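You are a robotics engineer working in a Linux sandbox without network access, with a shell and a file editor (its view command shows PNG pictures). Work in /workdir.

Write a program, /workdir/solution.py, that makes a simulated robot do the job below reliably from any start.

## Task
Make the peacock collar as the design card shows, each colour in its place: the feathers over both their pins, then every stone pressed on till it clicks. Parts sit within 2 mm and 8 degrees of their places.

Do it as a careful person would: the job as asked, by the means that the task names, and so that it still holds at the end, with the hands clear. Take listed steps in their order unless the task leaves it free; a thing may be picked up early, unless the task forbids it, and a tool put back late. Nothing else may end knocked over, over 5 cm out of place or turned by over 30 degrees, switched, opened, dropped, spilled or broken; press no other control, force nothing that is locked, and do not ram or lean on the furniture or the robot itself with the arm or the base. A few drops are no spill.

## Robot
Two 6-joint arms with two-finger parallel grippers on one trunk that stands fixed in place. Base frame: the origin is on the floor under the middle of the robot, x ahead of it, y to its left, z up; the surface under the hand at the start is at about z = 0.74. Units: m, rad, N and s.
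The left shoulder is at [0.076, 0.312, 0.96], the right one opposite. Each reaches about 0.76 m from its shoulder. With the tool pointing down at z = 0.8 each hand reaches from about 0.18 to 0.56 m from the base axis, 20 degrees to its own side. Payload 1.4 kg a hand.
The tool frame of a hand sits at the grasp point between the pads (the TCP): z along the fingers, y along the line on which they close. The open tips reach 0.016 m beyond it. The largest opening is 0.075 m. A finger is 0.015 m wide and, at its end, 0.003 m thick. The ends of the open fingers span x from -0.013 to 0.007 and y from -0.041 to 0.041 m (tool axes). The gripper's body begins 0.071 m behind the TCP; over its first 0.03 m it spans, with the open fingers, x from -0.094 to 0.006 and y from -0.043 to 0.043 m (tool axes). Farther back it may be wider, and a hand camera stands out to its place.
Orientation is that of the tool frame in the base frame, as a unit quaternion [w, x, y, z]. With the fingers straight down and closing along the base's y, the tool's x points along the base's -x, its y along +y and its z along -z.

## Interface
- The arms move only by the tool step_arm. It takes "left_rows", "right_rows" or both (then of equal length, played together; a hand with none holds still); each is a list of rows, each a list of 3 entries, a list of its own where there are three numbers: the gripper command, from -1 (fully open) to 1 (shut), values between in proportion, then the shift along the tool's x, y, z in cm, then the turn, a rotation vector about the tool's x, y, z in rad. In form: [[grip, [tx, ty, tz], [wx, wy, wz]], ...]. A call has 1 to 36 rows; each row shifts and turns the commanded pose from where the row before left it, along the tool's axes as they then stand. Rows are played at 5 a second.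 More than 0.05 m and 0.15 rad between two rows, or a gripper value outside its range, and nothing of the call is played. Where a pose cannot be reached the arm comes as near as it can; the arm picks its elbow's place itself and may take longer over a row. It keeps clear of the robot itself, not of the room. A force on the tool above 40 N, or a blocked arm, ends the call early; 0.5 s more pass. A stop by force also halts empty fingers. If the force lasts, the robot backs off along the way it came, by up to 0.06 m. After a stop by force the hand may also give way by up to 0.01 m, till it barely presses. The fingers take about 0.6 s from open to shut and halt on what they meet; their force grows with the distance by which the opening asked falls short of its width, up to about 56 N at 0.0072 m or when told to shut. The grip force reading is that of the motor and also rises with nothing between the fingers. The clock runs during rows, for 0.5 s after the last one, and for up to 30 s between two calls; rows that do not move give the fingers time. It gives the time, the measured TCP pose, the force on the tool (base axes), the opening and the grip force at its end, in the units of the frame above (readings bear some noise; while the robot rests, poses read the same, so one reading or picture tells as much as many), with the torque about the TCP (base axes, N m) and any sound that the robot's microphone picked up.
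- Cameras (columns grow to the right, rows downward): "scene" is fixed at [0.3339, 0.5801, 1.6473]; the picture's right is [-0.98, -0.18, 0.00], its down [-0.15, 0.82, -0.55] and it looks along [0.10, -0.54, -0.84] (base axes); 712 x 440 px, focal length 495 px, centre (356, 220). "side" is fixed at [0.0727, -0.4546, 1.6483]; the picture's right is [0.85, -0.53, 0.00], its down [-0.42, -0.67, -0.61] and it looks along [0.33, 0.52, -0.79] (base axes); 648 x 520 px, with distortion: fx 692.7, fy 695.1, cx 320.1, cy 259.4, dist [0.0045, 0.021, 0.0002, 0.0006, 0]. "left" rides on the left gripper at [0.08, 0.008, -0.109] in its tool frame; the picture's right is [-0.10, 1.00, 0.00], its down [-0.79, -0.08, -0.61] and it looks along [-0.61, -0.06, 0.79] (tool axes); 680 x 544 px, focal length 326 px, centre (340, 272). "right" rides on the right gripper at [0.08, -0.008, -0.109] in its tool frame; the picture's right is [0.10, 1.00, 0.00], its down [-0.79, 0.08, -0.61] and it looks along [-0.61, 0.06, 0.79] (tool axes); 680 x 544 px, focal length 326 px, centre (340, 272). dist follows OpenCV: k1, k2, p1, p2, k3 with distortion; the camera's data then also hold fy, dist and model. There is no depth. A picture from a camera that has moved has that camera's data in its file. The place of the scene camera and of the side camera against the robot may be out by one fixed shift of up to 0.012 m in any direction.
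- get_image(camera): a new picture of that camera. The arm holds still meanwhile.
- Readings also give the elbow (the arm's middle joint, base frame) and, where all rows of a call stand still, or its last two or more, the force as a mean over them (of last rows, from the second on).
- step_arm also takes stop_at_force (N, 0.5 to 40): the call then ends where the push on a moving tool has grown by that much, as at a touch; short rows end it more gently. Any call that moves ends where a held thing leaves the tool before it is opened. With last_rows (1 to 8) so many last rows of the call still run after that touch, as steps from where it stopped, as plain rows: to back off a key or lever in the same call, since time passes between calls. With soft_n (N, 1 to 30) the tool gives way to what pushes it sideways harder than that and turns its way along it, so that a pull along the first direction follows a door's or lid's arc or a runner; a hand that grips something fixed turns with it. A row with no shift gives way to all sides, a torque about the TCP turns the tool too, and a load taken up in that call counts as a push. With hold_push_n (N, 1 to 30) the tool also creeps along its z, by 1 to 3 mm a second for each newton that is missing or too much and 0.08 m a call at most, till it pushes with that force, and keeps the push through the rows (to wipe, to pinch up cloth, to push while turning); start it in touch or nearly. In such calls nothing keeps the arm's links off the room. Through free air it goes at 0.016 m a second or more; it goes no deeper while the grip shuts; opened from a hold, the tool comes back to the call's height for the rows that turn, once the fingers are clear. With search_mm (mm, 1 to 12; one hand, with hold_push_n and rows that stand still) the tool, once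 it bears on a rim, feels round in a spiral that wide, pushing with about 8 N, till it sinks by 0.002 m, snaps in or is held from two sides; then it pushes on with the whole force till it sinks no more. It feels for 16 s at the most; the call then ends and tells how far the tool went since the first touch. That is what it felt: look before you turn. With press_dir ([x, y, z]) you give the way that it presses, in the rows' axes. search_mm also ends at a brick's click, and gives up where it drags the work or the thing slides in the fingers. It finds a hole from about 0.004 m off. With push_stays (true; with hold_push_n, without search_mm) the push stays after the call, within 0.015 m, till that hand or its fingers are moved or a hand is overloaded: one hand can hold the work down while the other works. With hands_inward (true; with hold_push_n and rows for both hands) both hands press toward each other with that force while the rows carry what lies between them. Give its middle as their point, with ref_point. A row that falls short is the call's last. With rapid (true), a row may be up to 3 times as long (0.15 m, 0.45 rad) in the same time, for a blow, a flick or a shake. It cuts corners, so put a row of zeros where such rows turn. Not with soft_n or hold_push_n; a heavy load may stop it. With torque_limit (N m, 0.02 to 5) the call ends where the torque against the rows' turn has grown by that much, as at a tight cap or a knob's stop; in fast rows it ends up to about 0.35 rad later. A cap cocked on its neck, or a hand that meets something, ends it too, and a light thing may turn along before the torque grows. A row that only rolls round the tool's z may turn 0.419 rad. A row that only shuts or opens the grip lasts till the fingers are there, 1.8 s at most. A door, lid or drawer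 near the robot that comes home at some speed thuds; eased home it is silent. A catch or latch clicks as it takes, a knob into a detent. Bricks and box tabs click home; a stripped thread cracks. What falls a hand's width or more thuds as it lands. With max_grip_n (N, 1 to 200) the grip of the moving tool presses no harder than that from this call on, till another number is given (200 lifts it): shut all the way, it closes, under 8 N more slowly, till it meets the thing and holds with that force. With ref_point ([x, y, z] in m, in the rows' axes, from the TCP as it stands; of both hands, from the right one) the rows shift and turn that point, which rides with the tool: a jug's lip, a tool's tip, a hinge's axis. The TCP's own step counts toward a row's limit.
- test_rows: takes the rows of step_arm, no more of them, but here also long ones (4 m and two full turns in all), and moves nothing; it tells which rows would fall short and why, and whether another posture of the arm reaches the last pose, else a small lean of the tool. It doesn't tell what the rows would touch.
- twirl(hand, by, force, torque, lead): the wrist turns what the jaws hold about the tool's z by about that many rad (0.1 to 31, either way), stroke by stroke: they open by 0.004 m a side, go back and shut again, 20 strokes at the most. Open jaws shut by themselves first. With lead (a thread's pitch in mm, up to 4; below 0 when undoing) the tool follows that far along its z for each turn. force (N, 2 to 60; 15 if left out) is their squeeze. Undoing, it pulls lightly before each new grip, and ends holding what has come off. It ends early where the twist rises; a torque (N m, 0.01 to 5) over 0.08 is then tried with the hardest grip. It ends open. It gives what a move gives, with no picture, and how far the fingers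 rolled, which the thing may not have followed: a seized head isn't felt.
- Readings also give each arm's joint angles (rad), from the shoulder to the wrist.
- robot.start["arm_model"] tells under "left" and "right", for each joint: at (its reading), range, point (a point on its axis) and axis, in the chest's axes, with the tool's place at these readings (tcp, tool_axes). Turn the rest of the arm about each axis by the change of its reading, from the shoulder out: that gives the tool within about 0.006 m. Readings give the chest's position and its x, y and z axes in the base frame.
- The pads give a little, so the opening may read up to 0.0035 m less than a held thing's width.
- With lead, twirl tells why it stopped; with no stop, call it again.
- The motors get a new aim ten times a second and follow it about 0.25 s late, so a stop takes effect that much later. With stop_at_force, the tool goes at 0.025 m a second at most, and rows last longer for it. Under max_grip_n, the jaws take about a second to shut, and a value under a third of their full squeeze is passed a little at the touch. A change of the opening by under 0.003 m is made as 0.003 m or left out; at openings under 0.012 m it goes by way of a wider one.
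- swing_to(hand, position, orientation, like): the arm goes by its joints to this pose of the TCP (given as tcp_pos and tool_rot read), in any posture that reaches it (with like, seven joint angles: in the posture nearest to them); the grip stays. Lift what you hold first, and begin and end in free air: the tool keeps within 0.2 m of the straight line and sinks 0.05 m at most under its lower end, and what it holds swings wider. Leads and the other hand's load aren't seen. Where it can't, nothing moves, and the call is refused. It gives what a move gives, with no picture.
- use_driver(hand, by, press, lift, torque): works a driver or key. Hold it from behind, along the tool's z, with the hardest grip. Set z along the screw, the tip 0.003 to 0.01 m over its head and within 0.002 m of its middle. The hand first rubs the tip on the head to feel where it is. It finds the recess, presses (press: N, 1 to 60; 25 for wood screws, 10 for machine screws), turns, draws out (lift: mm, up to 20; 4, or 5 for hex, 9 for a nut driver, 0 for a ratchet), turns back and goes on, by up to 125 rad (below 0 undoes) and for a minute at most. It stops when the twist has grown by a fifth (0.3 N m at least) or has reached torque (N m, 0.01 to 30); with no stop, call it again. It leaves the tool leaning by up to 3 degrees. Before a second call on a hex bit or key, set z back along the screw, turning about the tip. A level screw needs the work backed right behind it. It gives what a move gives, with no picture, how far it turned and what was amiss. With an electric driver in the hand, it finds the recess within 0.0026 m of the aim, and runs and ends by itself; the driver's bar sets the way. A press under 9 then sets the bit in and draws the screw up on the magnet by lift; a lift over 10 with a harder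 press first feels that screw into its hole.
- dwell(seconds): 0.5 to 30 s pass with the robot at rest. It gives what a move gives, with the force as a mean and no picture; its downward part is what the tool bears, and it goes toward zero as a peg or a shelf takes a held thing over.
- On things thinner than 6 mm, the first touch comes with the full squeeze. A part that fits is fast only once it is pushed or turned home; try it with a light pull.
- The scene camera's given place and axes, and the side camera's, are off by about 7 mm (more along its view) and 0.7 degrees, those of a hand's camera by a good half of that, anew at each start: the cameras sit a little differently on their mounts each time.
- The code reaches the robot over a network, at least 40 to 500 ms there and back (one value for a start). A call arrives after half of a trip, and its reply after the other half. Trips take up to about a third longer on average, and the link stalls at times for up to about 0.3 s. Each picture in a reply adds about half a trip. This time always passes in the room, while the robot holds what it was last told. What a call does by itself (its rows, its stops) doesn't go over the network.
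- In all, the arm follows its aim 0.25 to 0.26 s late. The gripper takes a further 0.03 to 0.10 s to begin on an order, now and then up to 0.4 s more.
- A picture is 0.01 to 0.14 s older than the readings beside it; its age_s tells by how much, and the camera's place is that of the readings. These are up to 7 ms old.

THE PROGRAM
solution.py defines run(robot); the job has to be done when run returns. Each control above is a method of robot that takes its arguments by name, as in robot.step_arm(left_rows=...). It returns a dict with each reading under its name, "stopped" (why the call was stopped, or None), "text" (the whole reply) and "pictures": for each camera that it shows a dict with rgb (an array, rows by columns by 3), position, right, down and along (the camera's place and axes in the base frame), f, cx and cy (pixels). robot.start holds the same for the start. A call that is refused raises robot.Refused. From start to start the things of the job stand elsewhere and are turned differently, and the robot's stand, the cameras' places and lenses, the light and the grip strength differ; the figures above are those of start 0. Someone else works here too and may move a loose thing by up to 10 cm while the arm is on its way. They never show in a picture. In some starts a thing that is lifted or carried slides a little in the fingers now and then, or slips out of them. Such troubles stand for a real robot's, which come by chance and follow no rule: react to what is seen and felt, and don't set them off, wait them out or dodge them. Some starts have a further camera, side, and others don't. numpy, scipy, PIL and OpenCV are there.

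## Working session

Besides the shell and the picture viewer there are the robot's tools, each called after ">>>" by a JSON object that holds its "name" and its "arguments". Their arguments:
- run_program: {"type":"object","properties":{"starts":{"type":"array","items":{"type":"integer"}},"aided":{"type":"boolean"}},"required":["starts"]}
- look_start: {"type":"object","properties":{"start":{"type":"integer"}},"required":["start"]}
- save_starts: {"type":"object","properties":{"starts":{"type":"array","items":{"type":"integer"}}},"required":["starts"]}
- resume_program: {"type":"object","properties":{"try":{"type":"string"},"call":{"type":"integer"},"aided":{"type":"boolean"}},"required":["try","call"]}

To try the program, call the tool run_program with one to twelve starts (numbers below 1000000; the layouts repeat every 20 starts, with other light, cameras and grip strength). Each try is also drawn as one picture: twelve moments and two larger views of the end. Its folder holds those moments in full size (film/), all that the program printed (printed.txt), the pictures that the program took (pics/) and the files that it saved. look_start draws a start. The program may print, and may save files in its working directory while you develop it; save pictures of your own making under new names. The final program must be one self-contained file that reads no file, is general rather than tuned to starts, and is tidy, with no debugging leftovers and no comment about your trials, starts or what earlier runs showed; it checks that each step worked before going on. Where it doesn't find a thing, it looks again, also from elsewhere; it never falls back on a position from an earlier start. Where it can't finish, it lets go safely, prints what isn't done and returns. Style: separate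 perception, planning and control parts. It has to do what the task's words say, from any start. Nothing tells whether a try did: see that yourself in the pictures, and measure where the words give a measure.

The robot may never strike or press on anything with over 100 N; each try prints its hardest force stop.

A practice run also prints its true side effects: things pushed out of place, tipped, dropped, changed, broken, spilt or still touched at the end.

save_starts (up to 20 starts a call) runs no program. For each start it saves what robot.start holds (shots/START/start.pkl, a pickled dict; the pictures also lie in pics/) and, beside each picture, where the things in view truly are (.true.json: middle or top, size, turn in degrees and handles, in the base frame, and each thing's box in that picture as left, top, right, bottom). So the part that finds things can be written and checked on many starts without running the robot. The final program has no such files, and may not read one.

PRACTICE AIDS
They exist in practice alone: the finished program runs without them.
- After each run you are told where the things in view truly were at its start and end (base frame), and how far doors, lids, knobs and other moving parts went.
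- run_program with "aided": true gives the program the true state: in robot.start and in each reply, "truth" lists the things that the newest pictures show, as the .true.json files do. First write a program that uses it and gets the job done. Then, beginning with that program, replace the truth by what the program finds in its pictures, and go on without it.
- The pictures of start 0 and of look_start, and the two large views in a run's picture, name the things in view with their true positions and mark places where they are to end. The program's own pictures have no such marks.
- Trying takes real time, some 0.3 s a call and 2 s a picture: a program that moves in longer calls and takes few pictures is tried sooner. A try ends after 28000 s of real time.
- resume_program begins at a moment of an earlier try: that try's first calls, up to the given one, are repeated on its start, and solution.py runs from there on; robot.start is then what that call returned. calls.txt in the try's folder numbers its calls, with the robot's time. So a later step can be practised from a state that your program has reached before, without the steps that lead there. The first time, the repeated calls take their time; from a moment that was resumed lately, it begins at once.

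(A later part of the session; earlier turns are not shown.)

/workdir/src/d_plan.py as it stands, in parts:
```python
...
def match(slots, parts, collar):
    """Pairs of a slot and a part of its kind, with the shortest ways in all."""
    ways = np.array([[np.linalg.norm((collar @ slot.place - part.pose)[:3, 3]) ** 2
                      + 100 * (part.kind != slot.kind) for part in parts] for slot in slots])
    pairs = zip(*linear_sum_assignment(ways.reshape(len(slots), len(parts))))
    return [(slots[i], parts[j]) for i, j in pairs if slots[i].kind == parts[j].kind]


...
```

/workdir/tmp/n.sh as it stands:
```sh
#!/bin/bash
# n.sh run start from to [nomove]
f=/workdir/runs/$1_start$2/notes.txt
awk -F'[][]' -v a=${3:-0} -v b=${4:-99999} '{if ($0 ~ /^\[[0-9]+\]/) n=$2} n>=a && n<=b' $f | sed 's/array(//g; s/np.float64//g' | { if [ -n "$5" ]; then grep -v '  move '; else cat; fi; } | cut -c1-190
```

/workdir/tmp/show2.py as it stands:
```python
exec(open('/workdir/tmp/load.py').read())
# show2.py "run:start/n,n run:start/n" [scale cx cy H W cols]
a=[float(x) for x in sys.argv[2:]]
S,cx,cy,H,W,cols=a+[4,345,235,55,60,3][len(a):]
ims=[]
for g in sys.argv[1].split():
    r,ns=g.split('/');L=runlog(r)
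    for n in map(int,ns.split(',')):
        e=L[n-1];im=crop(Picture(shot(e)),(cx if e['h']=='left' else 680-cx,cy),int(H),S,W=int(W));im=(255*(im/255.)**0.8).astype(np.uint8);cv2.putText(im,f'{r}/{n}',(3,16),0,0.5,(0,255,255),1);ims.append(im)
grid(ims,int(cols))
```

>>> {"name": "run_program", "arguments": {"starts": [0,1,2,4,5,26], "aided": true}}

```text
start 0: the program ran to its end; ended at 363 s after 244 calls; force stops 0; side effects: none; picture: runs/024_start0/film.png
truly, at the start (base frame, m): large feather drop middle [0.383, -0.164, 0.758], turned 178.0 degrees; feather drop middle [0.551, 0.279, 0.758], turned -180.0 degrees; feather drop middle [0.523, -0.267, 0.758], turned 178.0 degrees; feather drop middle [0.551, 0.384, 0.758], turned -180.0 degrees; feather drop middle [0.527, -0.162, 0.758], turned 178.0 degrees; feather drop middle [0.551, 0.228, 0.758], turned -180.0 degrees; feather drop middle [0.521, -0.318, 0.758], turned 178.0 degrees; feather drop middle [0.551, 0.333, 0.758], turned -180.0 degrees; feather drop middle [0.525, -0.213, 0.758], turned 178.0 degrees; snap stone middle [0.455, 0.28, 0.76], turned 90.0 degrees; snap stone middle [0.4, 0.23, 0.76], turned 90.0 degrees; snap stone middle [0.427, -0.261, 0.76], turned 88.0 degrees; snap stone middle [0.4, 0.325, 0.76], turned 90.0 degrees; snap stone middle [0.37, -0.309, 0.76], turned 88.0 degrees; snap stone middle [0.455, 0.23, 0.76], turned 90.0 degrees; snap stone middle [0.373, -0.214, 0.76], turned 88.0 degrees
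truly, at the end (base frame, m): large feather drop middle [0.33, 0.131, 0.761], turned 109.0 degrees; feather drop middle [0.427, 0.102, 0.767], turned 43.0 degrees; feather drop middle [0.271, 0.096, 0.743], turned 148.0 degrees; feather drop middle [0.391, 0.102, 0.766], turned 47.0 degrees; feather drop middle [0.312, 0.047, 0.761], turned -14.0 degrees; feather drop middle [0.361, 0.127, 0.766], turned 82.0 degrees; feather drop middle [0.521, -0.318, 0.758], turned 178.0 degrees; feather drop middle [0.437, 0.049, 0.768], turned 29.0 degrees; feather drop middle [0.525, -0.213, 0.758], turned 178.0 degrees; snap stone middle [0.455, 0.28, 0.76], turned 90.0 degrees; snap stone middle [0.4, 0.23, 0.76], turned 90.0 degrees; snap stone middle [0.427, -0.261, 0.76], turned 88.0 degrees; snap stone middle [0.4, 0.325, 0.76], turned 90.0 degrees; snap stone middle [0.37, -0.309, 0.76], turned 88.0 degrees; snap stone middle [0.455, 0.23, 0.76], turned 90.0 degrees; snap stone middle [0.373, -0.214, 0.76], turned 88.0 degrees
GIVEUP the collar is not to be found
Stopped: the collar is not to be found.
Not done: orange stone on ray 1, blue stone on ray 2, orange stone on ray 3, blue stone on ray 4, green stone on ray 5, blue stone on ray 6, teal stone on the band's left stud, teal stone on the band's right stud

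start 1: the program ran to its end; ended at 964 s after 626 calls; force stops 0; side effects: none; picture: runs/024_start1/film.png
truly, at the start (base frame, m): large feather drop middle [0.386, -0.218, 0.758], turned -178.0 degrees; feather drop middle [0.52, 0.237, 0.758], turned -180.0 degrees; feather drop middle [0.532, -0.311, 0.758], turned -178.0 degrees; feather drop middle [0.52, 0.342, 0.758], turned -180.0 degrees; feather drop middle [0.529, -0.206, 0.758], turned -178.0 degrees; feather drop middle [0.52, 0.186, 0.758], turned -180.0 degrees; feather drop middle [0.534, -0.362, 0.758], turned -178.0 degrees; feather drop middle [0.52, 0.291, 0.758], turned -180.0 degrees; feather drop middle [0.531, -0.257, 0.758], turned -178.0 degrees; snap stone middle [0.423, 0.239, 0.76], turned 90.0 degrees; snap stone middle [0.368, 0.189, 0.76], turned 90.0 degrees; snap stone middle [0.436, -0.312, 0.76], turned 92.0 degrees; snap stone middle [0.368, 0.284, 0.76], turned 90.0 degrees; snap stone middle [0.382, -0.363, 0.76], turned 92.0 degrees; snap stone middle [0.423, 0.189, 0.76], turned 90.0 degrees; snap stone middle [0.38, -0.268, 0.76], turned 92.0 degrees
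truly, at the end (base frame, m): large feather drop middle [0.395, -0.014, 0.762], turned 179.0 degrees; feather drop middle [0.463, 0.077, 0.762], turned 111.0 degrees; feather drop middle [0.41, -0.055, 0.762], turned -156.0 degrees; feather drop middle [0.432, 0.057, 0.762], turned 133.0 degrees; feather drop middle [0.431, -0.086, 0.762], turned -134.0 degrees; feather drop middle [0.41, 0.026, 0.762], turned 155.0 degrees; feather drop middle [0.462, -0.107, 0.762], turned -112.0 degrees; feather drop middle [0.5, 0.084, 0.762], turned 89.0 degrees; feather drop middle [0.499, -0.114, 0.762], turned -91.0 degrees; snap stone middle [0.392, -0.014, 0.771], turned 56.0 degrees; snap stone middle [0.401, 0.03, 0.771], turned 71.0 degrees; snap stone middle [0.459, -0.115, 0.771], turned 44.0 degrees; snap stone middle [0.501, 0.093, 0.771], turned 68.0 degrees; snap stone middle [0.424, -0.092, 0.771], turned 133.0 degrees; snap stone middle [0.46, 0.085, 0.771], turned 78.0 degrees; snap stone middle [0.401, -0.058, 0.771], turned 115.0 degrees
GIVEUP no orange stone is to be found within reach
The collar is finished.

start 2: the program ran to its end; ended at 968 s after 702 calls; force stops 0; side effects: none; picture: runs/024_start2/film.png
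truly, at the start (base frame, m): large feather drop middle [0.398, -0.227, 0.758], turned -179.0 degrees; feather drop middle [0.556, 0.261, 0.758], turned -177.0 degrees; feather drop middle [0.543, -0.321, 0.758], turned -179.0 degrees; feather drop middle [0.55, 0.366, 0.758], turned -177.0 degrees; feather drop middle [0.541, -0.216, 0.758], turned -179.0 degrees; feather drop middle [0.558, 0.211, 0.758], turned -177.0 degrees; feather drop middle [0.544, -0.372, 0.758], turned -179.0 degrees; feather drop middle [0.553, 0.315, 0.758], turned -177.0 degrees; feather drop middle [0.542, -0.267, 0.758], turned -179.0 degrees; snap stone middle [0.459, 0.259, 0.76], turned 93.0 degrees; snap stone middle [0.407, 0.206, 0.76], turned 93.0 degrees; snap stone middle [0.446, -0.321, 0.76], turned 91.0 degrees; snap stone middle [0.402, 0.301, 0.76], turned 93.0 degrees; snap stone middle [0.392, -0.372, 0.76], turned 91.0 degrees; snap stone middle [0.462, 0.209, 0.76], turned 93.0 degrees; snap stone middle [0.391, -0.277, 0.76], turned 91.0 degrees
truly, at the end (base frame, m): large feather drop middle [0.394, -0.015, 0.762], turned -180.0 degrees; feather drop middle [0.41, 0.024, 0.762], turned 155.0 degrees; feather drop middle [0.409, -0.056, 0.762], turned -156.0 degrees; feather drop middle [0.431, 0.055, 0.762], turned 134.0 degrees; feather drop middle [0.43, -0.087, 0.762], turned -134.0 degrees; feather drop middle [0.463, 0.075, 0.762], turned 111.0 degrees; feather drop middle [0.462, -0.108, 0.762], turned -112.0 degrees; feather drop middle [0.5, 0.082, 0.762], turned 89.0 degrees; feather drop middle [0.498, -0.115, 0.762], turned -90.0 degrees; snap stone middle [0.391, -0.016, 0.771], turned 55.0 degrees; snap stone middle [0.401, 0.028, 0.771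], turned 69.0 degrees; snap stone middle [0.458, -0.116, 0.771], turned 121.0 degrees; snap stone middle [0.5, 0.092, 0.771], turned -8.0 degrees; snap stone middle [0.424, -0.093, 0.771], turned -153.0 degrees; snap stone middle [0.459, 0.084, 0.771], turned 76.0 degrees; snap stone middle [0.384, -0.183, 0.748], turned 26.0 degrees
GIVEUP no blue stone is to be found within reach
The collar is finished.

start 4: the program ran to its end; ended at 497 s after 321 calls; force stops 0; side effects: collar frame is still touched; picture: runs/024_start4/film.png
truly, at the start (base frame, m): large feather drop middle [0.323, -0.281, 0.758], turned 177.0 degrees; feather drop middle [0.467, 0.18, 0.758], turned -179.0 degrees; feather drop middle [0.462, -0.384, 0.758], turned 177.0 degrees; feather drop middle [0.465, 0.285, 0.758], turned -179.0 degrees; feather drop middle [0.467, -0.279, 0.758], turned 177.0 degrees; feather drop middle [0.468, 0.129, 0.758], turned -179.0 degrees; feather drop middle [0.459, -0.435, 0.758], turned 177.0 degrees; feather drop middle [0.466, 0.234, 0.758], turned -179.0 degrees; feather drop middle [0.464, -0.33, 0.758], turned 177.0 degrees; snap stone middle [0.371, 0.181, 0.76], turned 91.0 degrees; snap stone middle [0.317, 0.129, 0.76], turned 91.0 degrees; snap stone middle [0.366, -0.378, 0.76], turned 87.0 degrees; snap stone middle [0.315, 0.224, 0.76], turned 91.0 degrees; snap stone middle [0.308, -0.425, 0.76], turned 87.0 degrees; snap stone middle [0.372, 0.131, 0.76], turned 91.0 degrees; snap stone middle [0.313, -0.33, 0.76], turned 87.0 degrees
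truly, at the end (base frame, m): large feather drop middle [0.3, -0.416, 0.91], turned 91.0 degrees; feather drop middle [0.387, -0.476, 0.869], turned 25.0 degrees; feather drop middle [0.262, -0.433, 0.918], turned 115.0 degrees; feather drop middle [0.368, -0.447, 0.882], turned 47.0 degrees; feather drop middle [0.374, -0.06, 0.762], turned -99.0 degrees; feather drop middle [0.338, -0.428, 0.895], turned 68.0 degrees; feather drop middle [0.436, -0.415, 0.751], turned -176.0 degrees; feather drop middle [0.397, 0.173, 0.751], turned 107.0 degrees; feather drop middle [0.489, -0.309, 0.751], turned 179.0 degrees; snap stone middle [0.37, 0.181, 0.76], turned 91.0 degrees; snap stone middle [0.315, 0.131, 0.76], turned 46.0 degrees; snap stone middle [0.366, -0.378, 0.76], turned 87.0 degrees; snap stone middle [0.314, 0.225, 0.76], turned 91.0 degrees; snap stone middle [0.308, -0.425, 0.76], turned 87.0 degrees; snap stone middle [0.371, 0.131, 0.76], turned 91.0 degrees; snap stone middle [0.313, -0.33, 0.76], turned 87.0 degrees
GIVEUP the teal feather on ray 7 does not go on
GIVEUP the green feather on ray 8 does not go on
GIVEUP no purple feather is to be found within reach
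Stopped: the collar is not to be found.
Not done: blue stone on ray 2, orange stone on ray 3, blue stone on ray 4, green stone on ray 5, blue stone on ray 6, teal stone on the band's left stud, teal stone on the band's right stud

start 5: the program ran to its end; ended at 791 s after 499 calls; force stops 0; side effects: none; picture: runs/024_start5/film.png
truly, at the start (base frame, m): large feather drop middle [0.31, -0.273, 0.758], turned -179.0 degrees; feather drop middle [0.463, 0.184, 0.758], turned 177.0 degrees; feather drop middle [0.455, -0.367, 0.758], turned -179.0 degrees; feather drop middle [0.469, 0.289, 0.758], turned 177.0 degrees; feather drop middle [0.453, -0.262, 0.758], turned -179.0 degrees; feather drop middle [0.461, 0.133, 0.758], turned 177.0 degrees; feather drop middle [0.456, -0.418, 0.758], turned -179.0 degrees; feather drop middle [0.466, 0.238, 0.758], turned 177.0 degrees; feather drop middle [0.454, -0.313, 0.758], turned -179.0 degrees; snap stone middle [0.367, 0.191, 0.76], turned 87.0 degrees; snap stone middle [0.31, 0.144, 0.76], turned 87.0 degrees; snap stone middle [0.359, -0.367, 0.76], turned 91.0 degrees; snap stone middle [0.315, 0.239, 0.76], turned 87.0 degrees; snap stone middle [0.305, -0.418, 0.76], turned 91.0 degrees; snap stone middle [0.365, 0.141, 0.76], turned 87.0 degrees; snap stone middle [0.303, -0.323, 0.76], turned 91.0 degrees
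truly, at the end (base frame, m): large feather drop middle [0.295, -0.064, 0.762], turned -180.0 degrees; feather drop middle [0.364, 0.027, 0.762], turned 110.0 degrees; feather drop middle [0.309, -0.104, 0.762], turned -157.0 degrees; feather drop middle [0.332, 0.006, 0.762], turned 133.0 degrees; feather drop middle [0.417, -0.222, 0.749], turned 170.0 degrees; feather drop middle [0.31, -0.024, 0.762], turned 155.0 degrees; feather drop middle [0.362, -0.156, 0.762], turned -113.0 degrees; feather drop middle [0.401, 0.033, 0.762], turned 88.0 degrees; feather drop middle [0.398, -0.164, 0.762], turned -91.0 degrees; snap stone middle [0.3, -0.041, 0.765], turned 104.0 degrees; snap stone middle [0.301, -0.02, 0.771], turned 65.0 degrees; snap stone middle [0.381, -0.231, 0.748], turned -173.0 degrees; snap stone middle [0.401, 0.043, 0.771], turned 62.0 degrees; snap stone middle [0.398, -0.173, 0.771], turned 138.0 degrees; snap stone middle [0.36, 0.035, 0.771], turned 73.0 degrees; snap stone middle [0.237, -0.299, 0.745], turned 76.0 degrees
GIVEUP the teal feather on ray 7 does not go on
GIVEUP no orange stone is to be found within reach
The collar is finished.

start 26: the program ran to its end; ended at 878 s after 649 calls; force stops 0; side effects: none; picture: runs/024_start26/film.png
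truly, at the start (base frame, m): large feather drop middle [0.316, -0.219, 0.758], turned -180.0 degrees; feather drop middle [0.459, 0.234, 0.758], turned 178.0 degrees; feather drop middle [0.46, -0.315, 0.758], turned -180.0 degrees; feather drop middle [0.463, 0.339, 0.758], turned 178.0 degrees; feather drop middle [0.46, -0.21, 0.758], turned -180.0 degrees; feather drop middle [0.457, 0.183, 0.758], turned 178.0 degrees; feather drop middle [0.461, -0.366, 0.758], turned -180.0 degrees; feather drop middle [0.461, 0.288, 0.758], turned 178.0 degrees; feather drop middle [0.46, -0.261, 0.758], turned -180.0 degrees; snap stone middle [0.363, 0.239, 0.76], turned 88.0 degrees; snap stone middle [0.306, 0.191, 0.76], turned 88.0 degrees; snap stone middle [0.364, -0.314, 0.76], turned 90.0 degrees; snap stone middle [0.309, 0.286, 0.76], turned 88.0 degrees; snap stone middle [0.309, -0.364, 0.76], turned 90.0 degrees; snap stone middle [0.361, 0.189, 0.76], turned 88.0 degrees; snap stone middle [0.309, -0.269, 0.76], turned 90.0 degrees
truly, at the end (base frame, m): large feather drop middle [0.296, -0.016, 0.762], turned -180.0 degrees; feather drop middle [0.408, 0.142, 0.743], turned 177.0 degrees; feather drop middle [0.363, -0.107, 0.762], turned -112.0 degrees; feather drop middle [0.332, 0.056, 0.762], turned 133.0 degrees; feather drop middle [0.332, -0.086, 0.762], turned -135.0 degrees; feather drop middle [0.456, 0.182, 0.758], turned 179.0 degrees; feather drop middle [0.46, -0.367, 0.758], turned -180.0 degrees; feather drop middle [0.4, 0.083, 0.762], turned 88.0 degrees; feather drop middle [0.4, -0.114, 0.762], turned -90.0 degrees; snap stone middle [0.292, -0.016, 0.771], turned 49.0 degrees; snap stone middle [0.304, 0.189, 0.76], turned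 89.0 degrees; snap stone middle [0.363, -0.314, 0.76], turned 90.0 degrees; snap stone middle [0.325, 0.062, 0.771], turned 50.0 degrees; snap stone middle [0.325, -0.093, 0.771], turned 145.0 degrees; snap stone middle [0.38, 0.097, 0.763], turned -8.0 degrees; snap stone middle [0.36, -0.116, 0.771], turned 39.0 degrees
GIVEUP the green feather on ray 4 does not go on
GIVEUP the green feather on ray 6 does not go on
GIVEUP the green feather on ray 2 does not go on
The collar is finished.
```

```bash
cd /workdir && tmp/n.sh 024 0 140 215 x | cut -c1-160 | head -90
```

```text
[140]   before grip 1.0 92 [-0.9 -0.4  0.2] [ 1.1  0.4  0.  -0.  -0.4 -0.1] F 0.9
[142]   width 0.0325 56.1 [ 0.7  0.  -0.4  0.   0.   0. ] pitch 0.1 elbow 1.911
[145]   held (0.99, 91, [ 0.1,  0.2,  0.5, -0.3, -0.4, -0.1])) (1.0, 92, [-0.2,  0.2,  0.8, -0.3, -0.2, -0. ]))
[145]   collar 0.98 221 [-1.9  1.8  1.2  0.4  0.1  0.4]
[147]   held (1.0, 92, [ 0.1, -0. , -0.1, -0.2,  0. , -0. ])) (1.0, 92, [ 0.1, -0. , -0.1, -0.2,  0. , -0. ]))
[147]   collar 0.96 208 [-0.7 -0.1 -1.2  0.   0.2  0.1]
[147]   PART-SLOT [ 1.9  1.3  9.8 -0.1 -0.2  0. ] lead [0. 0.]
[149]   held (0.99, 91, [-0. ,  0. ,  0. ,  0.1, -0. ,  0. ])) (0.99, 91, [-0. ,  0. ,  0. ,  0.1, -0. ,  0. ]))
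[149]   collar 0.96 199 [-0.1 -0.6 -0.8  0.1  0.1 -0. ]
[149]   PART-SLOT [-0.2  1.1  9.6  0.3 -0.3 -0. ] lead [-0.9 -0.6]
[151]   held (1.0, 92, [-0. , -0. ,  0. , -0.1, -0.1,  0. ])) (1.0, 92, [-0. , -0. ,  0. , -0.1, -0.1,  0. ]))
[151]   collar 0.97 186 [-0.9 -0.2 -0.3  0.1  0.1  0.1]
[151]   PART-SLOT [ 0.3 -0.3 -0.5 -0.1 -0.4 -0. ] lead [-0.9 -1. ]
[154]    -> True
[154] == right green feather on ray 6 try 1 from [ 512.6 -264.1  752.9]
[156]     green feather 1.0 92 [ 508.6 -315.   754.1   -0.2    0.1   -1.6] 
[156]     green feather 1.0 92 [ 510.2 -264.   753.8   -0.1    0.2   -1.7] 
[156]     teal feather 1.0 92 [ 513.4 -159.2  753.4   -0.2    0.2   -1.8] 
[156]     purple feather 1.0 92 [ 511.9 -210.1  753.6   -0.1    0.1   -1.7] 
[158]   before grip 1.0 92 [1.  0.2 1.8] [ 0.5  0.7  0.1 -0.2 -0.2  0. ] F 0.9
[160]   before grip 1.0 92 [0.6 1.4 1.2] [ 0.1  0.6  0.5 -0.2 -0.1  0.1] F 0.4
[162]   width 0.0255 56.0 [ 0.8  0.  -0.3  0.   0.   0. ] pitch 0.1 elbow 1.236
[165]   held (1.0, 92, [ 0.1, -0. ,  0.2, -0.4,  0.1, -1.6])) (1.0, 92, [ 0.1, -0. ,  0.3, -0.4,  0.1, -1.6]))
[165]   collar 0.98 220 [-1.7  1.2  1.8  0.4 -0.   0.3]
[167]   held (0.97, 89, [-0. ,  0. ,  0. ,  0.1, -0.1, -0. ])) (0.97, 89, [-0. ,  0. ,  0.1,  0.1, -0.1, -0. ]))
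[167]   collar 0.98 184 [ 0.4 -0.7  0.   0.2 -0.   0.1]
[167]   PART-SLOT [-0.6 -0.2  0.6 -0.3  0.2 -0.1] lead [0. 0.]
[170]    -> True
[170] == right teal feather on ray 7 try 1 from [ 513.4 -159.2  753.4]
[172]     teal feather 1.0 92 [ 514.  -159.4  754.3   -0.1    0.1   -1.7] 
[172]     purple feather 1.0 92 [ 512.3 -210.4  754.6   -0.2    0.1   -1.6] 
[174]   before grip 1.0 92 [ 0.5 -0.9  0.8] [ 0.2  0.8  0.4 -0.1 -0.1  0.1] F 1.0
[176]   width 0.0255 55.5 [-0.2  0.  -0.8  0.   0.   0. ] pitch 0.1 elbow 1.037
[179] STOP dropped at row 10 of 15 time_s: 258.9
left_tcp_pos: [0.2288, 0.4801, 0.949]
left_too 0
right_gripper_force: 43.1
right_joint angles: [0.639, 0.876, 0.0, 1.264, 0.892, 1.557, -0.201]
right_elbow: [0.2389, -0.167, 1.1292]
right joints allow a turn about the tool's z of: [2.269, -1.92]
chest position: [0.0, 0.0001, 0.9601]
chest axes: [[1.0, 0.0, 0.0], [0.0, 1.0, 0.0], [0.0, 0.0, 1.0]]
[181] INTERRUPTED dropped at row 10 of 15
[187]   collar 0.97 419 [ 0.2  0.2  0.6  0.1 -0.1  0.2]
[187]     teal stone 1.0 59 [ 425.6 -214.7  754.9    0.     0.1    0.1] 
[187]     teal feather 1.0 92 [431.6 -53.7 755.8   2.4  -0.5  42.2] ASTRAY
[187]     purple feather 1.0 92 [ 513.  -210.7  754.7   -0.1    0.    -1.6] 
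[187]    -> False
[187] == right teal feather on ray 7 try 2 from [431.6 -53.7 755.8]
[189]     teal feather 1.0 92 [430.6 -52.5 758.6   8.2   0.7  42.6] ASTRAY
[191]   before grip 1.0 92 [ 0.7 -0.6  3.7] [-0.7 -0.1 -0.7  0.1  0.2 -0.2] F 3.6
[193]   width 0.0295 56.1 [-1.2  0.  -2.7  0.   0.   0. ] pitch 0.4 elbow 1.77
[198]    -> False
[198] == right teal feather on ray 7 try 3 from [483.9  36.6 758.7]
[200]     green feather 1.0 72 [456.   77.9 761.   -1.1   0.3  21.9] 
[200]     teal feather 1.0 92 [489.5  30.7 760.8  12.    1.4  42.7] ASTRAY
[200]     large blue feather 0.96 88 [448.3 123.1 759.   -1.1  -0.1  -1.6] 
[202]   before grip 1.0 92 [-2.5 -0.6 11.7] [ 4.8  0.6 -1.4 -2.7  1.5  2.6] F 3.1
[204]   before grip 1.0 92 [-1.2  2.5  3.8] [ 7.8 -1.6 -0.5 -3.6  1.7  5. ] F 1.6
[206]   width 0.0 41.1 [ -5.9   0.  -11.6   0.    0.    0. ] pitch 0.4 elbow 1.019
[209]    -> False
[209] == right green feather on ray 8 try 1 from [456.   77.9 761. ]
[211]     teal feather 1.0 92 [512.5  35.9 763.5  -1.1   0.4  15.8] 
[211]     green feather 0.99 78 [470.2 170.4 759.9  -0.7  -0.3 -17.9] 
[211]     large green feather 0.98 90 [476.2  81.2 764.3  -1.1   0.9  29.2] 
[211]     large blue feather 0.97 58 [466.1 126.  760.5  -0.7   0.    4.5] 
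[212]    -> False
[212] == right teal feather on ray 7 try 4 from [512.5  35.9 763.5]
[214]     large green feather 1.0 92 [476.8  80.8 763.5  -1.1   1.2  29.4] 
[214]     teal feather 1.0 92 [512.2  36.2 762.8  -1.    0.6  15.7] 
[214]     large blue feather 0.96 88 [465.5 126.6 759.7  -0.8   0.2   4.9] 
```

```bash
cd /workdir && tmp/n.sh 024 4 0 300 x | grep "==\|ASTRAY\|width\|INTERR\|GIVEUP\|before grip\|gone" | cut -c1-140 | sed -n 14,90p
```

```text
[92] == right large blue feather on ray 5 try 1 from [ 326.9 -283.5  754. ]
[96]   before grip 1.0 92 [-1.3 -0.1 -1.2] [ 0.2  0.4 -0.3 -0.1 -0.3  0. ] F 1.2
[98]   width 0.0326 56.5 [1.4 0.  1.4 0.  0.  0. ] pitch 0.1 elbow 2.285
[103] INTERRUPTED dropped at row 1 of 14
[109] == right large blue feather on ray 5 try 2 from [ 319.1 -280.5  754.5]
[113]   before grip 1.0 92 [-0.3  0.5 -0.5] [-0.5  0.1 -0.1 -0.1 -0.1 -0.1] F 0.6
[115]   width 0.0326 56.4 [0.4 0.  0.6 0.  0.  0. ] pitch 0.25 elbow 2.471
[123] == right green feather on ray 6 try 1 from [ 459.1 -389.1  754. ]
[127]   before grip 1.0 92 [ 0.2 -0.7 -0.2] [-0.4 -0.3 -0.1 -0.1  0.1  0. ] F 1.1
[129]   width 0.0255 57.2 [-0.2  0.   0.3  0.   0.   0. ] pitch 0.1 elbow 1.562
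[137] == right teal feather on ray 7 try 1 from [ 463.  -282.9  753.9]
[141]   before grip 1.0 92 [ 0.9 -0.3 -0.6] [ 1.  -0.1  0.3  0.  -0.2 -0.1] F 0.8
[143]   width 0.0255 57.4 [-1.1  0.   0.6  0.   0.   0. ] pitch 0.1 elbow 1.578
[148] INTERRUPTED dropped at row 9 of 15
[154]     teal feather 0.93 86 [ 345.9 -161.1  766.3   -0.3   -1.7   45.4] ASTRAY
[154] == right teal feather on ray 7 try 2 from [ 345.9 -161.1  766.3]
[156]     teal feather 0.98 90 [ 350.4 -162.3  758.5   -3.8  -10.5   47.6] ASTRAY
[158]   before grip 1.0 92 [ 1.9 -0.7  3.2] [0.8 0.3 0.5 0.1 0.1 0.4] F 5.2
[160]   width 0.0264 57.2 [ 0.9  0.  -1.   0.   0.   0. ] pitch 0.1 elbow 2.026
[165] == right teal feather on ray 7 try 3 from [396.5 -68.8 758.9]
[168] == right teal feather on ray 7 try 4 from [388.1 -78.2 757.8]
[172]   before grip 0.96 88 [-4.  -0.3  5.6] [-0.4  0.3 -0.6  0.2 -0.   0.7] F 4.0
[174]   before grip 0.98 87 [ 6.2 -6.7 11.3] [-8.5  5.1 -1.2 -2.9 -0.2  4.3] F 8.1
[176]   part gone
[177] == right teal feather on ray 7 try 5 from [379.2 -82.8 756.4]
[181]   before grip 0.93 86 [-1.9 -0.2  5.2] [ 0.4  0.5 -0.2  0.3  0.   1.3] F 4.1
[183]   part gone
[184] == right teal feather on ray 7 try 6 from [373.6 -86.8 757.5]
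[186]     large blue feather 0.95 83 [297.5 -22.9 778.   -9.    3.6  21.3] ASTRAY
[188]   before grip 1.0 92 [ 9.6 -2.4 11. ] [ -0.6  -2.    1.7 -11.3   2.5   2.2] F 2.9
[190]   before grip 0.99 91 [ 5.2 -1.4 12.5] [-2.3 -2.   0.3 -0.2  2.   1.8] F 6.6
[192]   before grip 0.97 89 [ 2.2  0.3 12.6] [-1.6 -2.1  0.5 -0.1  2.1  1.7] F 5.8
[194]   before grip 0.93 86 [ 1.7 -2.8 12.6] [-2.  -1.5  0.2 -0.3  2.4  1.8] F 6.2
[196]   before grip 0.92 85 [-1.1 -0.3 12.8] [ 0.4 -2.2  0.4 -0.1  2.2  1.8] F 5.8
[198]   before grip 0.9 83 [-0.5 -0.2 12.5] [ 2.1 -3.3  0.2 -0.3  1.9  1.8] F 5.8
[199] == right teal feather on ray 7 try 7 from [369.7 -89.3 758.3]
[203]   before grip 0.95 87 [ 1.2 -2.2 13.1] [ 1.5 -0.3  0.5 -0.2  2.4 -0.2] F 5.5
[205]   before grip 0.96 88 [ 1.8 -2.1 12.9] [-0.1  1.2  0.6 -0.1  2.6 -0.4] F 4.8
[207]   before grip 0.96 88 [-1.2 -0.9 12.9] [ 3.9 -0.8  0.4 -0.4  2.  -0.5] F 6.4
[209]   before grip 0.92 85 [-0.2 -0.5 12.2] [ 4.3 -2.3  1.5 -0.4  2.8  0. ] F 5.7
[211]   before grip 0.92 85 [-1.2 -0.1 12. ] [ 7.  -3.8  1.7 -0.3  3.1 -0. ] F 3.6
[213]   part gone
[214] == right teal feather on ray 7 try 8 from [373.9 -84.5 759.5]
[218]   before grip 0.9 83 [-2.4 -2.2 10.6] [ 0.4  0.9  0.3 -2.5 -1.4  0.1] F 5.7
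[220]   before grip 0.89 82 [-2.6 -0.7 10.5] [ 0.1  1.8 -0.3 -2.5  0.2  0.4] F 7.2
[222]   before grip 0.9 83 [-3.1 -0.1  8.5] [ 5.5 -2.5 -0.1 -1.1  0.7  1.7] F 5.0
[224]   before grip 0.93 82 [ 1.  -5.  10.9] [ 1.7  1.6 -0.3 -1.  -0.1  1.7] F 7.8
[226]   before grip 0.91 84 [-1.7 -0.9 10.6] [ 2.3  1.5 -0.2 -1.7  0.   1.5] F 8.0
[228]   before grip 0.91 84 [-0.3 -0.8 10.7] [ 2.1  1.7 -0.3 -1.4  0.2  1.6] F 7.9
[229] == right teal feather on ray 7 try 9 from [374.6 -80.2 757.3]
[233]   before grip 0.9 83 [-2.2 -0.2 10.7] [ 5.  -3.  -0.1 -0.6  0.2  0.1] F 5.1
[235]   before grip 0.89 82 [-2.8 -0.  10.3] [ 8.4 -6.3 -0.2 -0.5  0.7  0.2] F 6.2
[237]   part gone
[238] == right teal feather on ray 7 try 10 from [382.7 -74.1 757.1]
[242]   before grip 0.95 87 [-1.4 -0.3  6. ] [ 2.  -2.3 -0.2 -1.1  0.7 -0.3] F 4.5
[244]   before grip 0.91 81 [ 2.  -5.5 10.8] [-2.9  3.8 -0.5 -1.5 -0.2  1.3] F 8.1
[246]   before grip 0.9 83 [-2.  -0.3  6.9] [ 0.2  2.3 -0.5 -1.2  0.7  2. ] F 3.0
[248]   part gone
[249] GIVEUP the teal feather on ray 7 does not go on
[249] == right green feather on ray 8 try 1 from [ 454.4 -438.8  754.4]
[253]   before grip 1.0 92 [11.5 -0.6  8.9] [-0.  -0.1 -0.1 -0.2  0.2 -0.1] F 1.8
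[255]   before grip 1.0 92 [14.3 -0.1  7.7] [-4.   0.2 -0.3 -0.1  0.2 -0.7] F 1.9
[257]   part gone
[258] == right green feather on ray 8 try 2 from [ 467.6 -379.2  781.2]
[261] == right green feather on ray 8 try 3 from [ 442.9 -437.7  754.5]
[263]     green feather 0.99 68 [ 452.7 -376.9  777.8   -0.1    1.4  -30.5] ASTRAY
[265]   before grip 0.9 83 [-2.   0.1 12. ] [ 6.2  0.6 -0.4 -0.   0.5  0.2] F 2.6
[267]   before grip 0.9 83 [-2.8  0.2 11.7] [12.2 -0.3 -0.5  0.1  0.4  0.4] F 5.7
[269]   part gone
[270] == right green feather on ray 8 try 4 from [ 452.7 -376.9  777.8]
[272]     green feather 1.0 69 [ 489.4 -328.2  798.3    0.3   12.   -58.4] ASTRAY
[273] == right green feather on ray 8 try 5 from [ 489.4 -328.2  798.3]
[276] == right green feather on ray 8 try 6 from [ 451.  -435.7  755. ]
[278]     green feather 1.0 70 [ 465.9 -377.7  781.6   -3.5   11.9  -28.4] ASTRAY
[280]   before grip 1.0 92 [13.6 -0.2 13.4] [-0.6 -0.  -0.8 -0.2  0.4 -0.1] F 3.5
[282]   before grip 1.0 92 [12.5  1.1 12.8] [-0.5 -0.3 -0.9 -0.2  0.2 -0.1] F 4.0
[284]   before grip 1.0 92 [11.   0.7 13.3] [-2.4 -0.4 -0.8 -0.2  0.3 -0.8] F 3.9
```

```bash
cd /workdir && grep -H "STOP" runs/01[1-9]_start*/notes.txt runs/02[0-2]_start*/notes.txt | cut -c1-170; ls -d runs/01[1-9]_start* runs/02[0-2]_start* | wc -l
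```

```text
runs/013_start3/notes.txt:[1] STOP None time_s: 1.5
runs/019_start28/notes.txt:[141] STOP stopped in row 3 (left hand): the force on the tool passed its limit at 91 N (the readings are from after the stop); the commanded p
runs/019_start32/notes.txt:[52] STOP stopped in row 3 (right hand): the arm was blocked (hand on something outside); the commanded pose is now the measured one time_s: 96
runs/022_start63/notes.txt:[309] STOP stopped in row 4 (left hand): the held thing left the tool; the commanded pose is now the measured one time_s: 461.6
runs/022_start83/notes.txt:[224] STOP stopped in row 6 (right hand): the held thing left the tool; the commanded pose is now the measured one time_s: 422.5
57
```

```bash
cd /workdir && tmp/n.sh 022 63 300 325 x | cut -c1-170 | grep -v "^left_\|^right\|^chest"; tmp/n.sh 022 83 215 235 x | cut -c1-170| grep -v "^left_\|^right\|^chest"; python3 - <<'E'
import pickle,glob,re,numpy as np
for r,n in (('022_start63',309),('022_start83',224)):
    L=pickle.load(open(f'/workdir/runs/{r}/log.pkl','rb'))
    for e in L[n-3:n]:
        a=e['args'];k=[k for k in a if 'rows' in k]
        h=k[0].split('_')[0] if k else None
        print(e['name'],len(a[k[0]]) if k else '',h and e['r'][h+'_tcp_pos'],e['r'].get('time_s'),e['r'].get('heard'))
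W={}
for f in glob.glob('/workdir/runs/02[02]_start*/notes.txt'):
    kind=None
    for l in open(f):
        m=re.match(r'\[\d+\] == \w+ (.*) on ',l)
        if m: kind='large' if 'large' in m[1] else m[1].split()[-1]
        m=re.match(r'\[\d+\]   width ([\d.]+)',l)
        if m: W.setdefault(kind,[]).append(float(m[1])*1e3)
for k,v in W.items(): print(k,len(v),np.percentile(v,[0,1,10,50,90,99,100]).round(1))
E
```

```text
[302]    -> True
[302] == left blue stone on ray 4 try 1 from [284.2 239.3 755.6]
[304]     green stone 1.0 59 [342.1 286.8 755.1  -0.2  -0.1  -0.1]
[304]     blue stone 0.97 57 [284.9 238.1 756.3  -0.1  -0.3  -0.1]
[306]   before grip 1.0 59 [ 1.2  1.1 -0.4] [-0.6 -0.7  0.4 -0.3 -0.5 -0. ]
[308]   width 0.015 59.6 [-1.2  0.   0.2  0.   0.   0. ] pitch 0.1 elbow 2.41
[309] STOP stopped in row 4 (left hand): the held thing left the tool; the commanded pose is now the measured one time_s: 461.6
left joints allow a turn about the tool's z of: [2.269, -2.094]
stopped in row 4 (left hand): the held thing left the tool; the commanded pose is now the measured one
[311] INTERRUPTED stopped in row 4 (left hand): the held thing left the tool; the commanded pose is now the measured one
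[317]   collar 0.98 254 [ 1.2  0.4  0.   0.2  0.  -0.2]
[317]     green stone 1.0 59 [342.4 287.4 754.2  -0.1   0.2  -0.3]
[317]     teal stone 1.0 59 [318.7 382.8 756.   -0.    0.1  -0.3]
[317]     blue stone 1.0 59 [285.  238.9 755.5   0.1   0.3  -0.3]
[317]    -> False
[317] == left blue stone on ray 4 try 2 from [284.8 238.9 755.8]
[319]     green stone 1.0 59 [342.2 287.1 754.7  -0.1  -0.1   0. ]
[319]     blue stone 0.98 58 [284.5 239.  755.9  -0.   -0.4   0. ]
[321]   before grip 1.0 59 [-0.9  0.8  0. ] [-0.2 -0.2  0.  -0.  -0.5  0. ]
[323]   width 0.015 59.3 [ 0.3  0.  -0.7  0.   0.   0. ] pitch 0.25 elbow 2.574
[216]    -> True
[216] == right orange stone on ray 9 try 1 from [ 347.2 -331.2  754. ]
[218]     teal stone 1.0 59 [ 341.3 -237.1  752.4   -1.1    0.8   -0. ]
[218]     orange stone 0.93 55 [ 345.9 -332.   756.    -0.     0.6   -0. ]
[220]   before grip 0.97 57 [ 1.6 -0.9 -0.3] [-0.4  0.5  0.2 -0.6  0.1  0. ]
[222]   width 0.0152 59.9 [-1.6  0.   0.3  0.   0.   0. ] pitch 0.1 elbow 2.143
[224] STOP stopped in row 6 (right hand): the held thing left the tool; the commanded pose is now the measured one time_s: 422.5
stopped in row 6 (right hand): the held thing left the tool; the commanded pose is now the measured one
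[226] INTERRUPTED stopped in row 6 (right hand): the held thing left the tool; the commanded pose is now the measured one
[232]   collar 0.99 142 [-0.9 -1.8 -1.5 -0.3  0.3 -0.1]
[232]     teal stone 1.0 38 [ 341.6 -236.4  751.    -0.1    0.1   -0. ]
[232]    -> False
[232] == right teal stone on the band's right stud try 1 from [ 340.8 -236.   754.2]
[234]     teal stone 0.97 57 [ 341.1 -236.1  752.5   -0.5    0.8   -0. ]
[234]     orange stone 0.88 44 [ 364.3 -260.7  745.7   -0.2   -0.6   -0. ]
step_arm 1 [0.2865, 0.2312, 0.7732] 459.2 None
step_arm 1 [0.2865, 0.2312, 0.7732] 460.3 None
step_arm 4 [0.2855, 0.2309, 0.8017] 461.6 None
step_arm 1 [0.3404, -0.3292, 0.7724] 418.8 None
step_arm 4 [0.339, -0.3288, 0.7995] 420.5 None
step_arm 15 [0.3683, -0.2076, 0.8122] 422.5 None
feather 193 [25.5 25.5 25.5 25.6 25.9 26.  26. ]
large 24 [32.4 32.4 32.4 32.6 32.8 33.  33. ]
stone 275 [14.5 14.6 14.8 15.  15.2 15.4 15.4]
```

```bash
cd /workdir && python3 tmp/show2.py "024:4/154,156,158,167,170,172" 0.8 340 272 272 340 3; tmp/n.sh 024 4 154 172 | cut -c1-200
```

```text
[154]   collar 0.96 409 [0.6 0.3 1.4 0.  0.1 0. ]
[154]     teal stone 1.0 59 [ 373.8 -337.5  753.8    0.3    0.5   -0. ] 
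[154]     purple feather 1.0 92 [ 460.7 -334.6  754.8   -0.1   -0.    -2.9] 
[154]     teal feather 0.93 86 [ 345.9 -161.1  766.3   -0.3   -1.7   45.4] ASTRAY
[154]    -> False
[154] == right teal feather on ray 7 try 2 from [ 345.9 -161.1  766.3]
[155]   move right dq [ 1.4  7.6 -3.9  1.2  4.2  2.2] dx [ 0.1 -0.1 -1.5] lag [  3.7  12.4   6.9 -11.7   9.3   7. ] F 0.9
[156]     teal feather 0.98 90 [ 350.4 -162.3  758.5   -3.8  -10.5   47.6] ASTRAY
[157]   move right dq [ 0.8 -8.4 -7.   7.7 -1.9  1.5] dx [2.  1.7 3.8] lag [  3.5  11.4   7.4 -11.8   8.7   6.7] F 5.2
[158]   before grip 1.0 92 [ 1.9 -0.7  3.2] [0.8 0.3 0.5 0.1 0.1 0.4] F 5.2
[160]   width 0.0264 57.2 [ 0.9  0.  -1.   0.   0.   0. ] pitch 0.1 elbow 2.026
[162]   move right dq [  0.4 -12.3  -0.5   6.1   1.5  -0.7] dx [0.8 0.4 5. ] lag [  3.5  11.4   7.4 -11.8   8.7   6.7] F 3.3
[165]    -> False
[165] == right teal feather on ray 7 try 3 from [396.5 -68.8 758.9]
[166]   move right dq [-0.3  1.5  6.   7.8 11.1 -3.5] dx [-2.4 -4.2 -2. ] lag [  3.5  11.4   7.4 -11.8   8.7   6.7] F 1.6
[167]     large green feather 1.0 71 [351.7 -29.8 786.7   3.7  -4.6  26.8] 
[167]     teal feather 1.0 92 [388.1 -78.2 757.8   0.3   0.2  59.7] 
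[168]    -> False
[168] == right teal feather on ray 7 try 4 from [388.1 -78.2 757.8]
[169]   move right dq [ 2.5  6.8  4.5  5.3 12.9  0.8] dx [-2.8 -3.1 -4. ] lag [  3.6  11.2   6.7 -12.8   7.7   7.2] F 0.4
[170]     large green feather 1.0 72 [336.1 -45.9 786.2   9.2 -10.2  37.4] 
[170]     teal feather 1.0 92 [387.9 -77.9 757.6   0.3   0.3  59.8] 
[171]   move right dq [  1.4 -15.6  -3.2  33.3  15.8   1.2] dx [-2.1 -3.8  4.9] lag [  3.3  10.4   6.1 -13.5   6.7   7.1] F 4.0
[172]   before grip 0.96 88 [-4.  -0.3  5.6] [-0.4  0.3 -0.6  0.2 -0.   0.7] F 4.0
```

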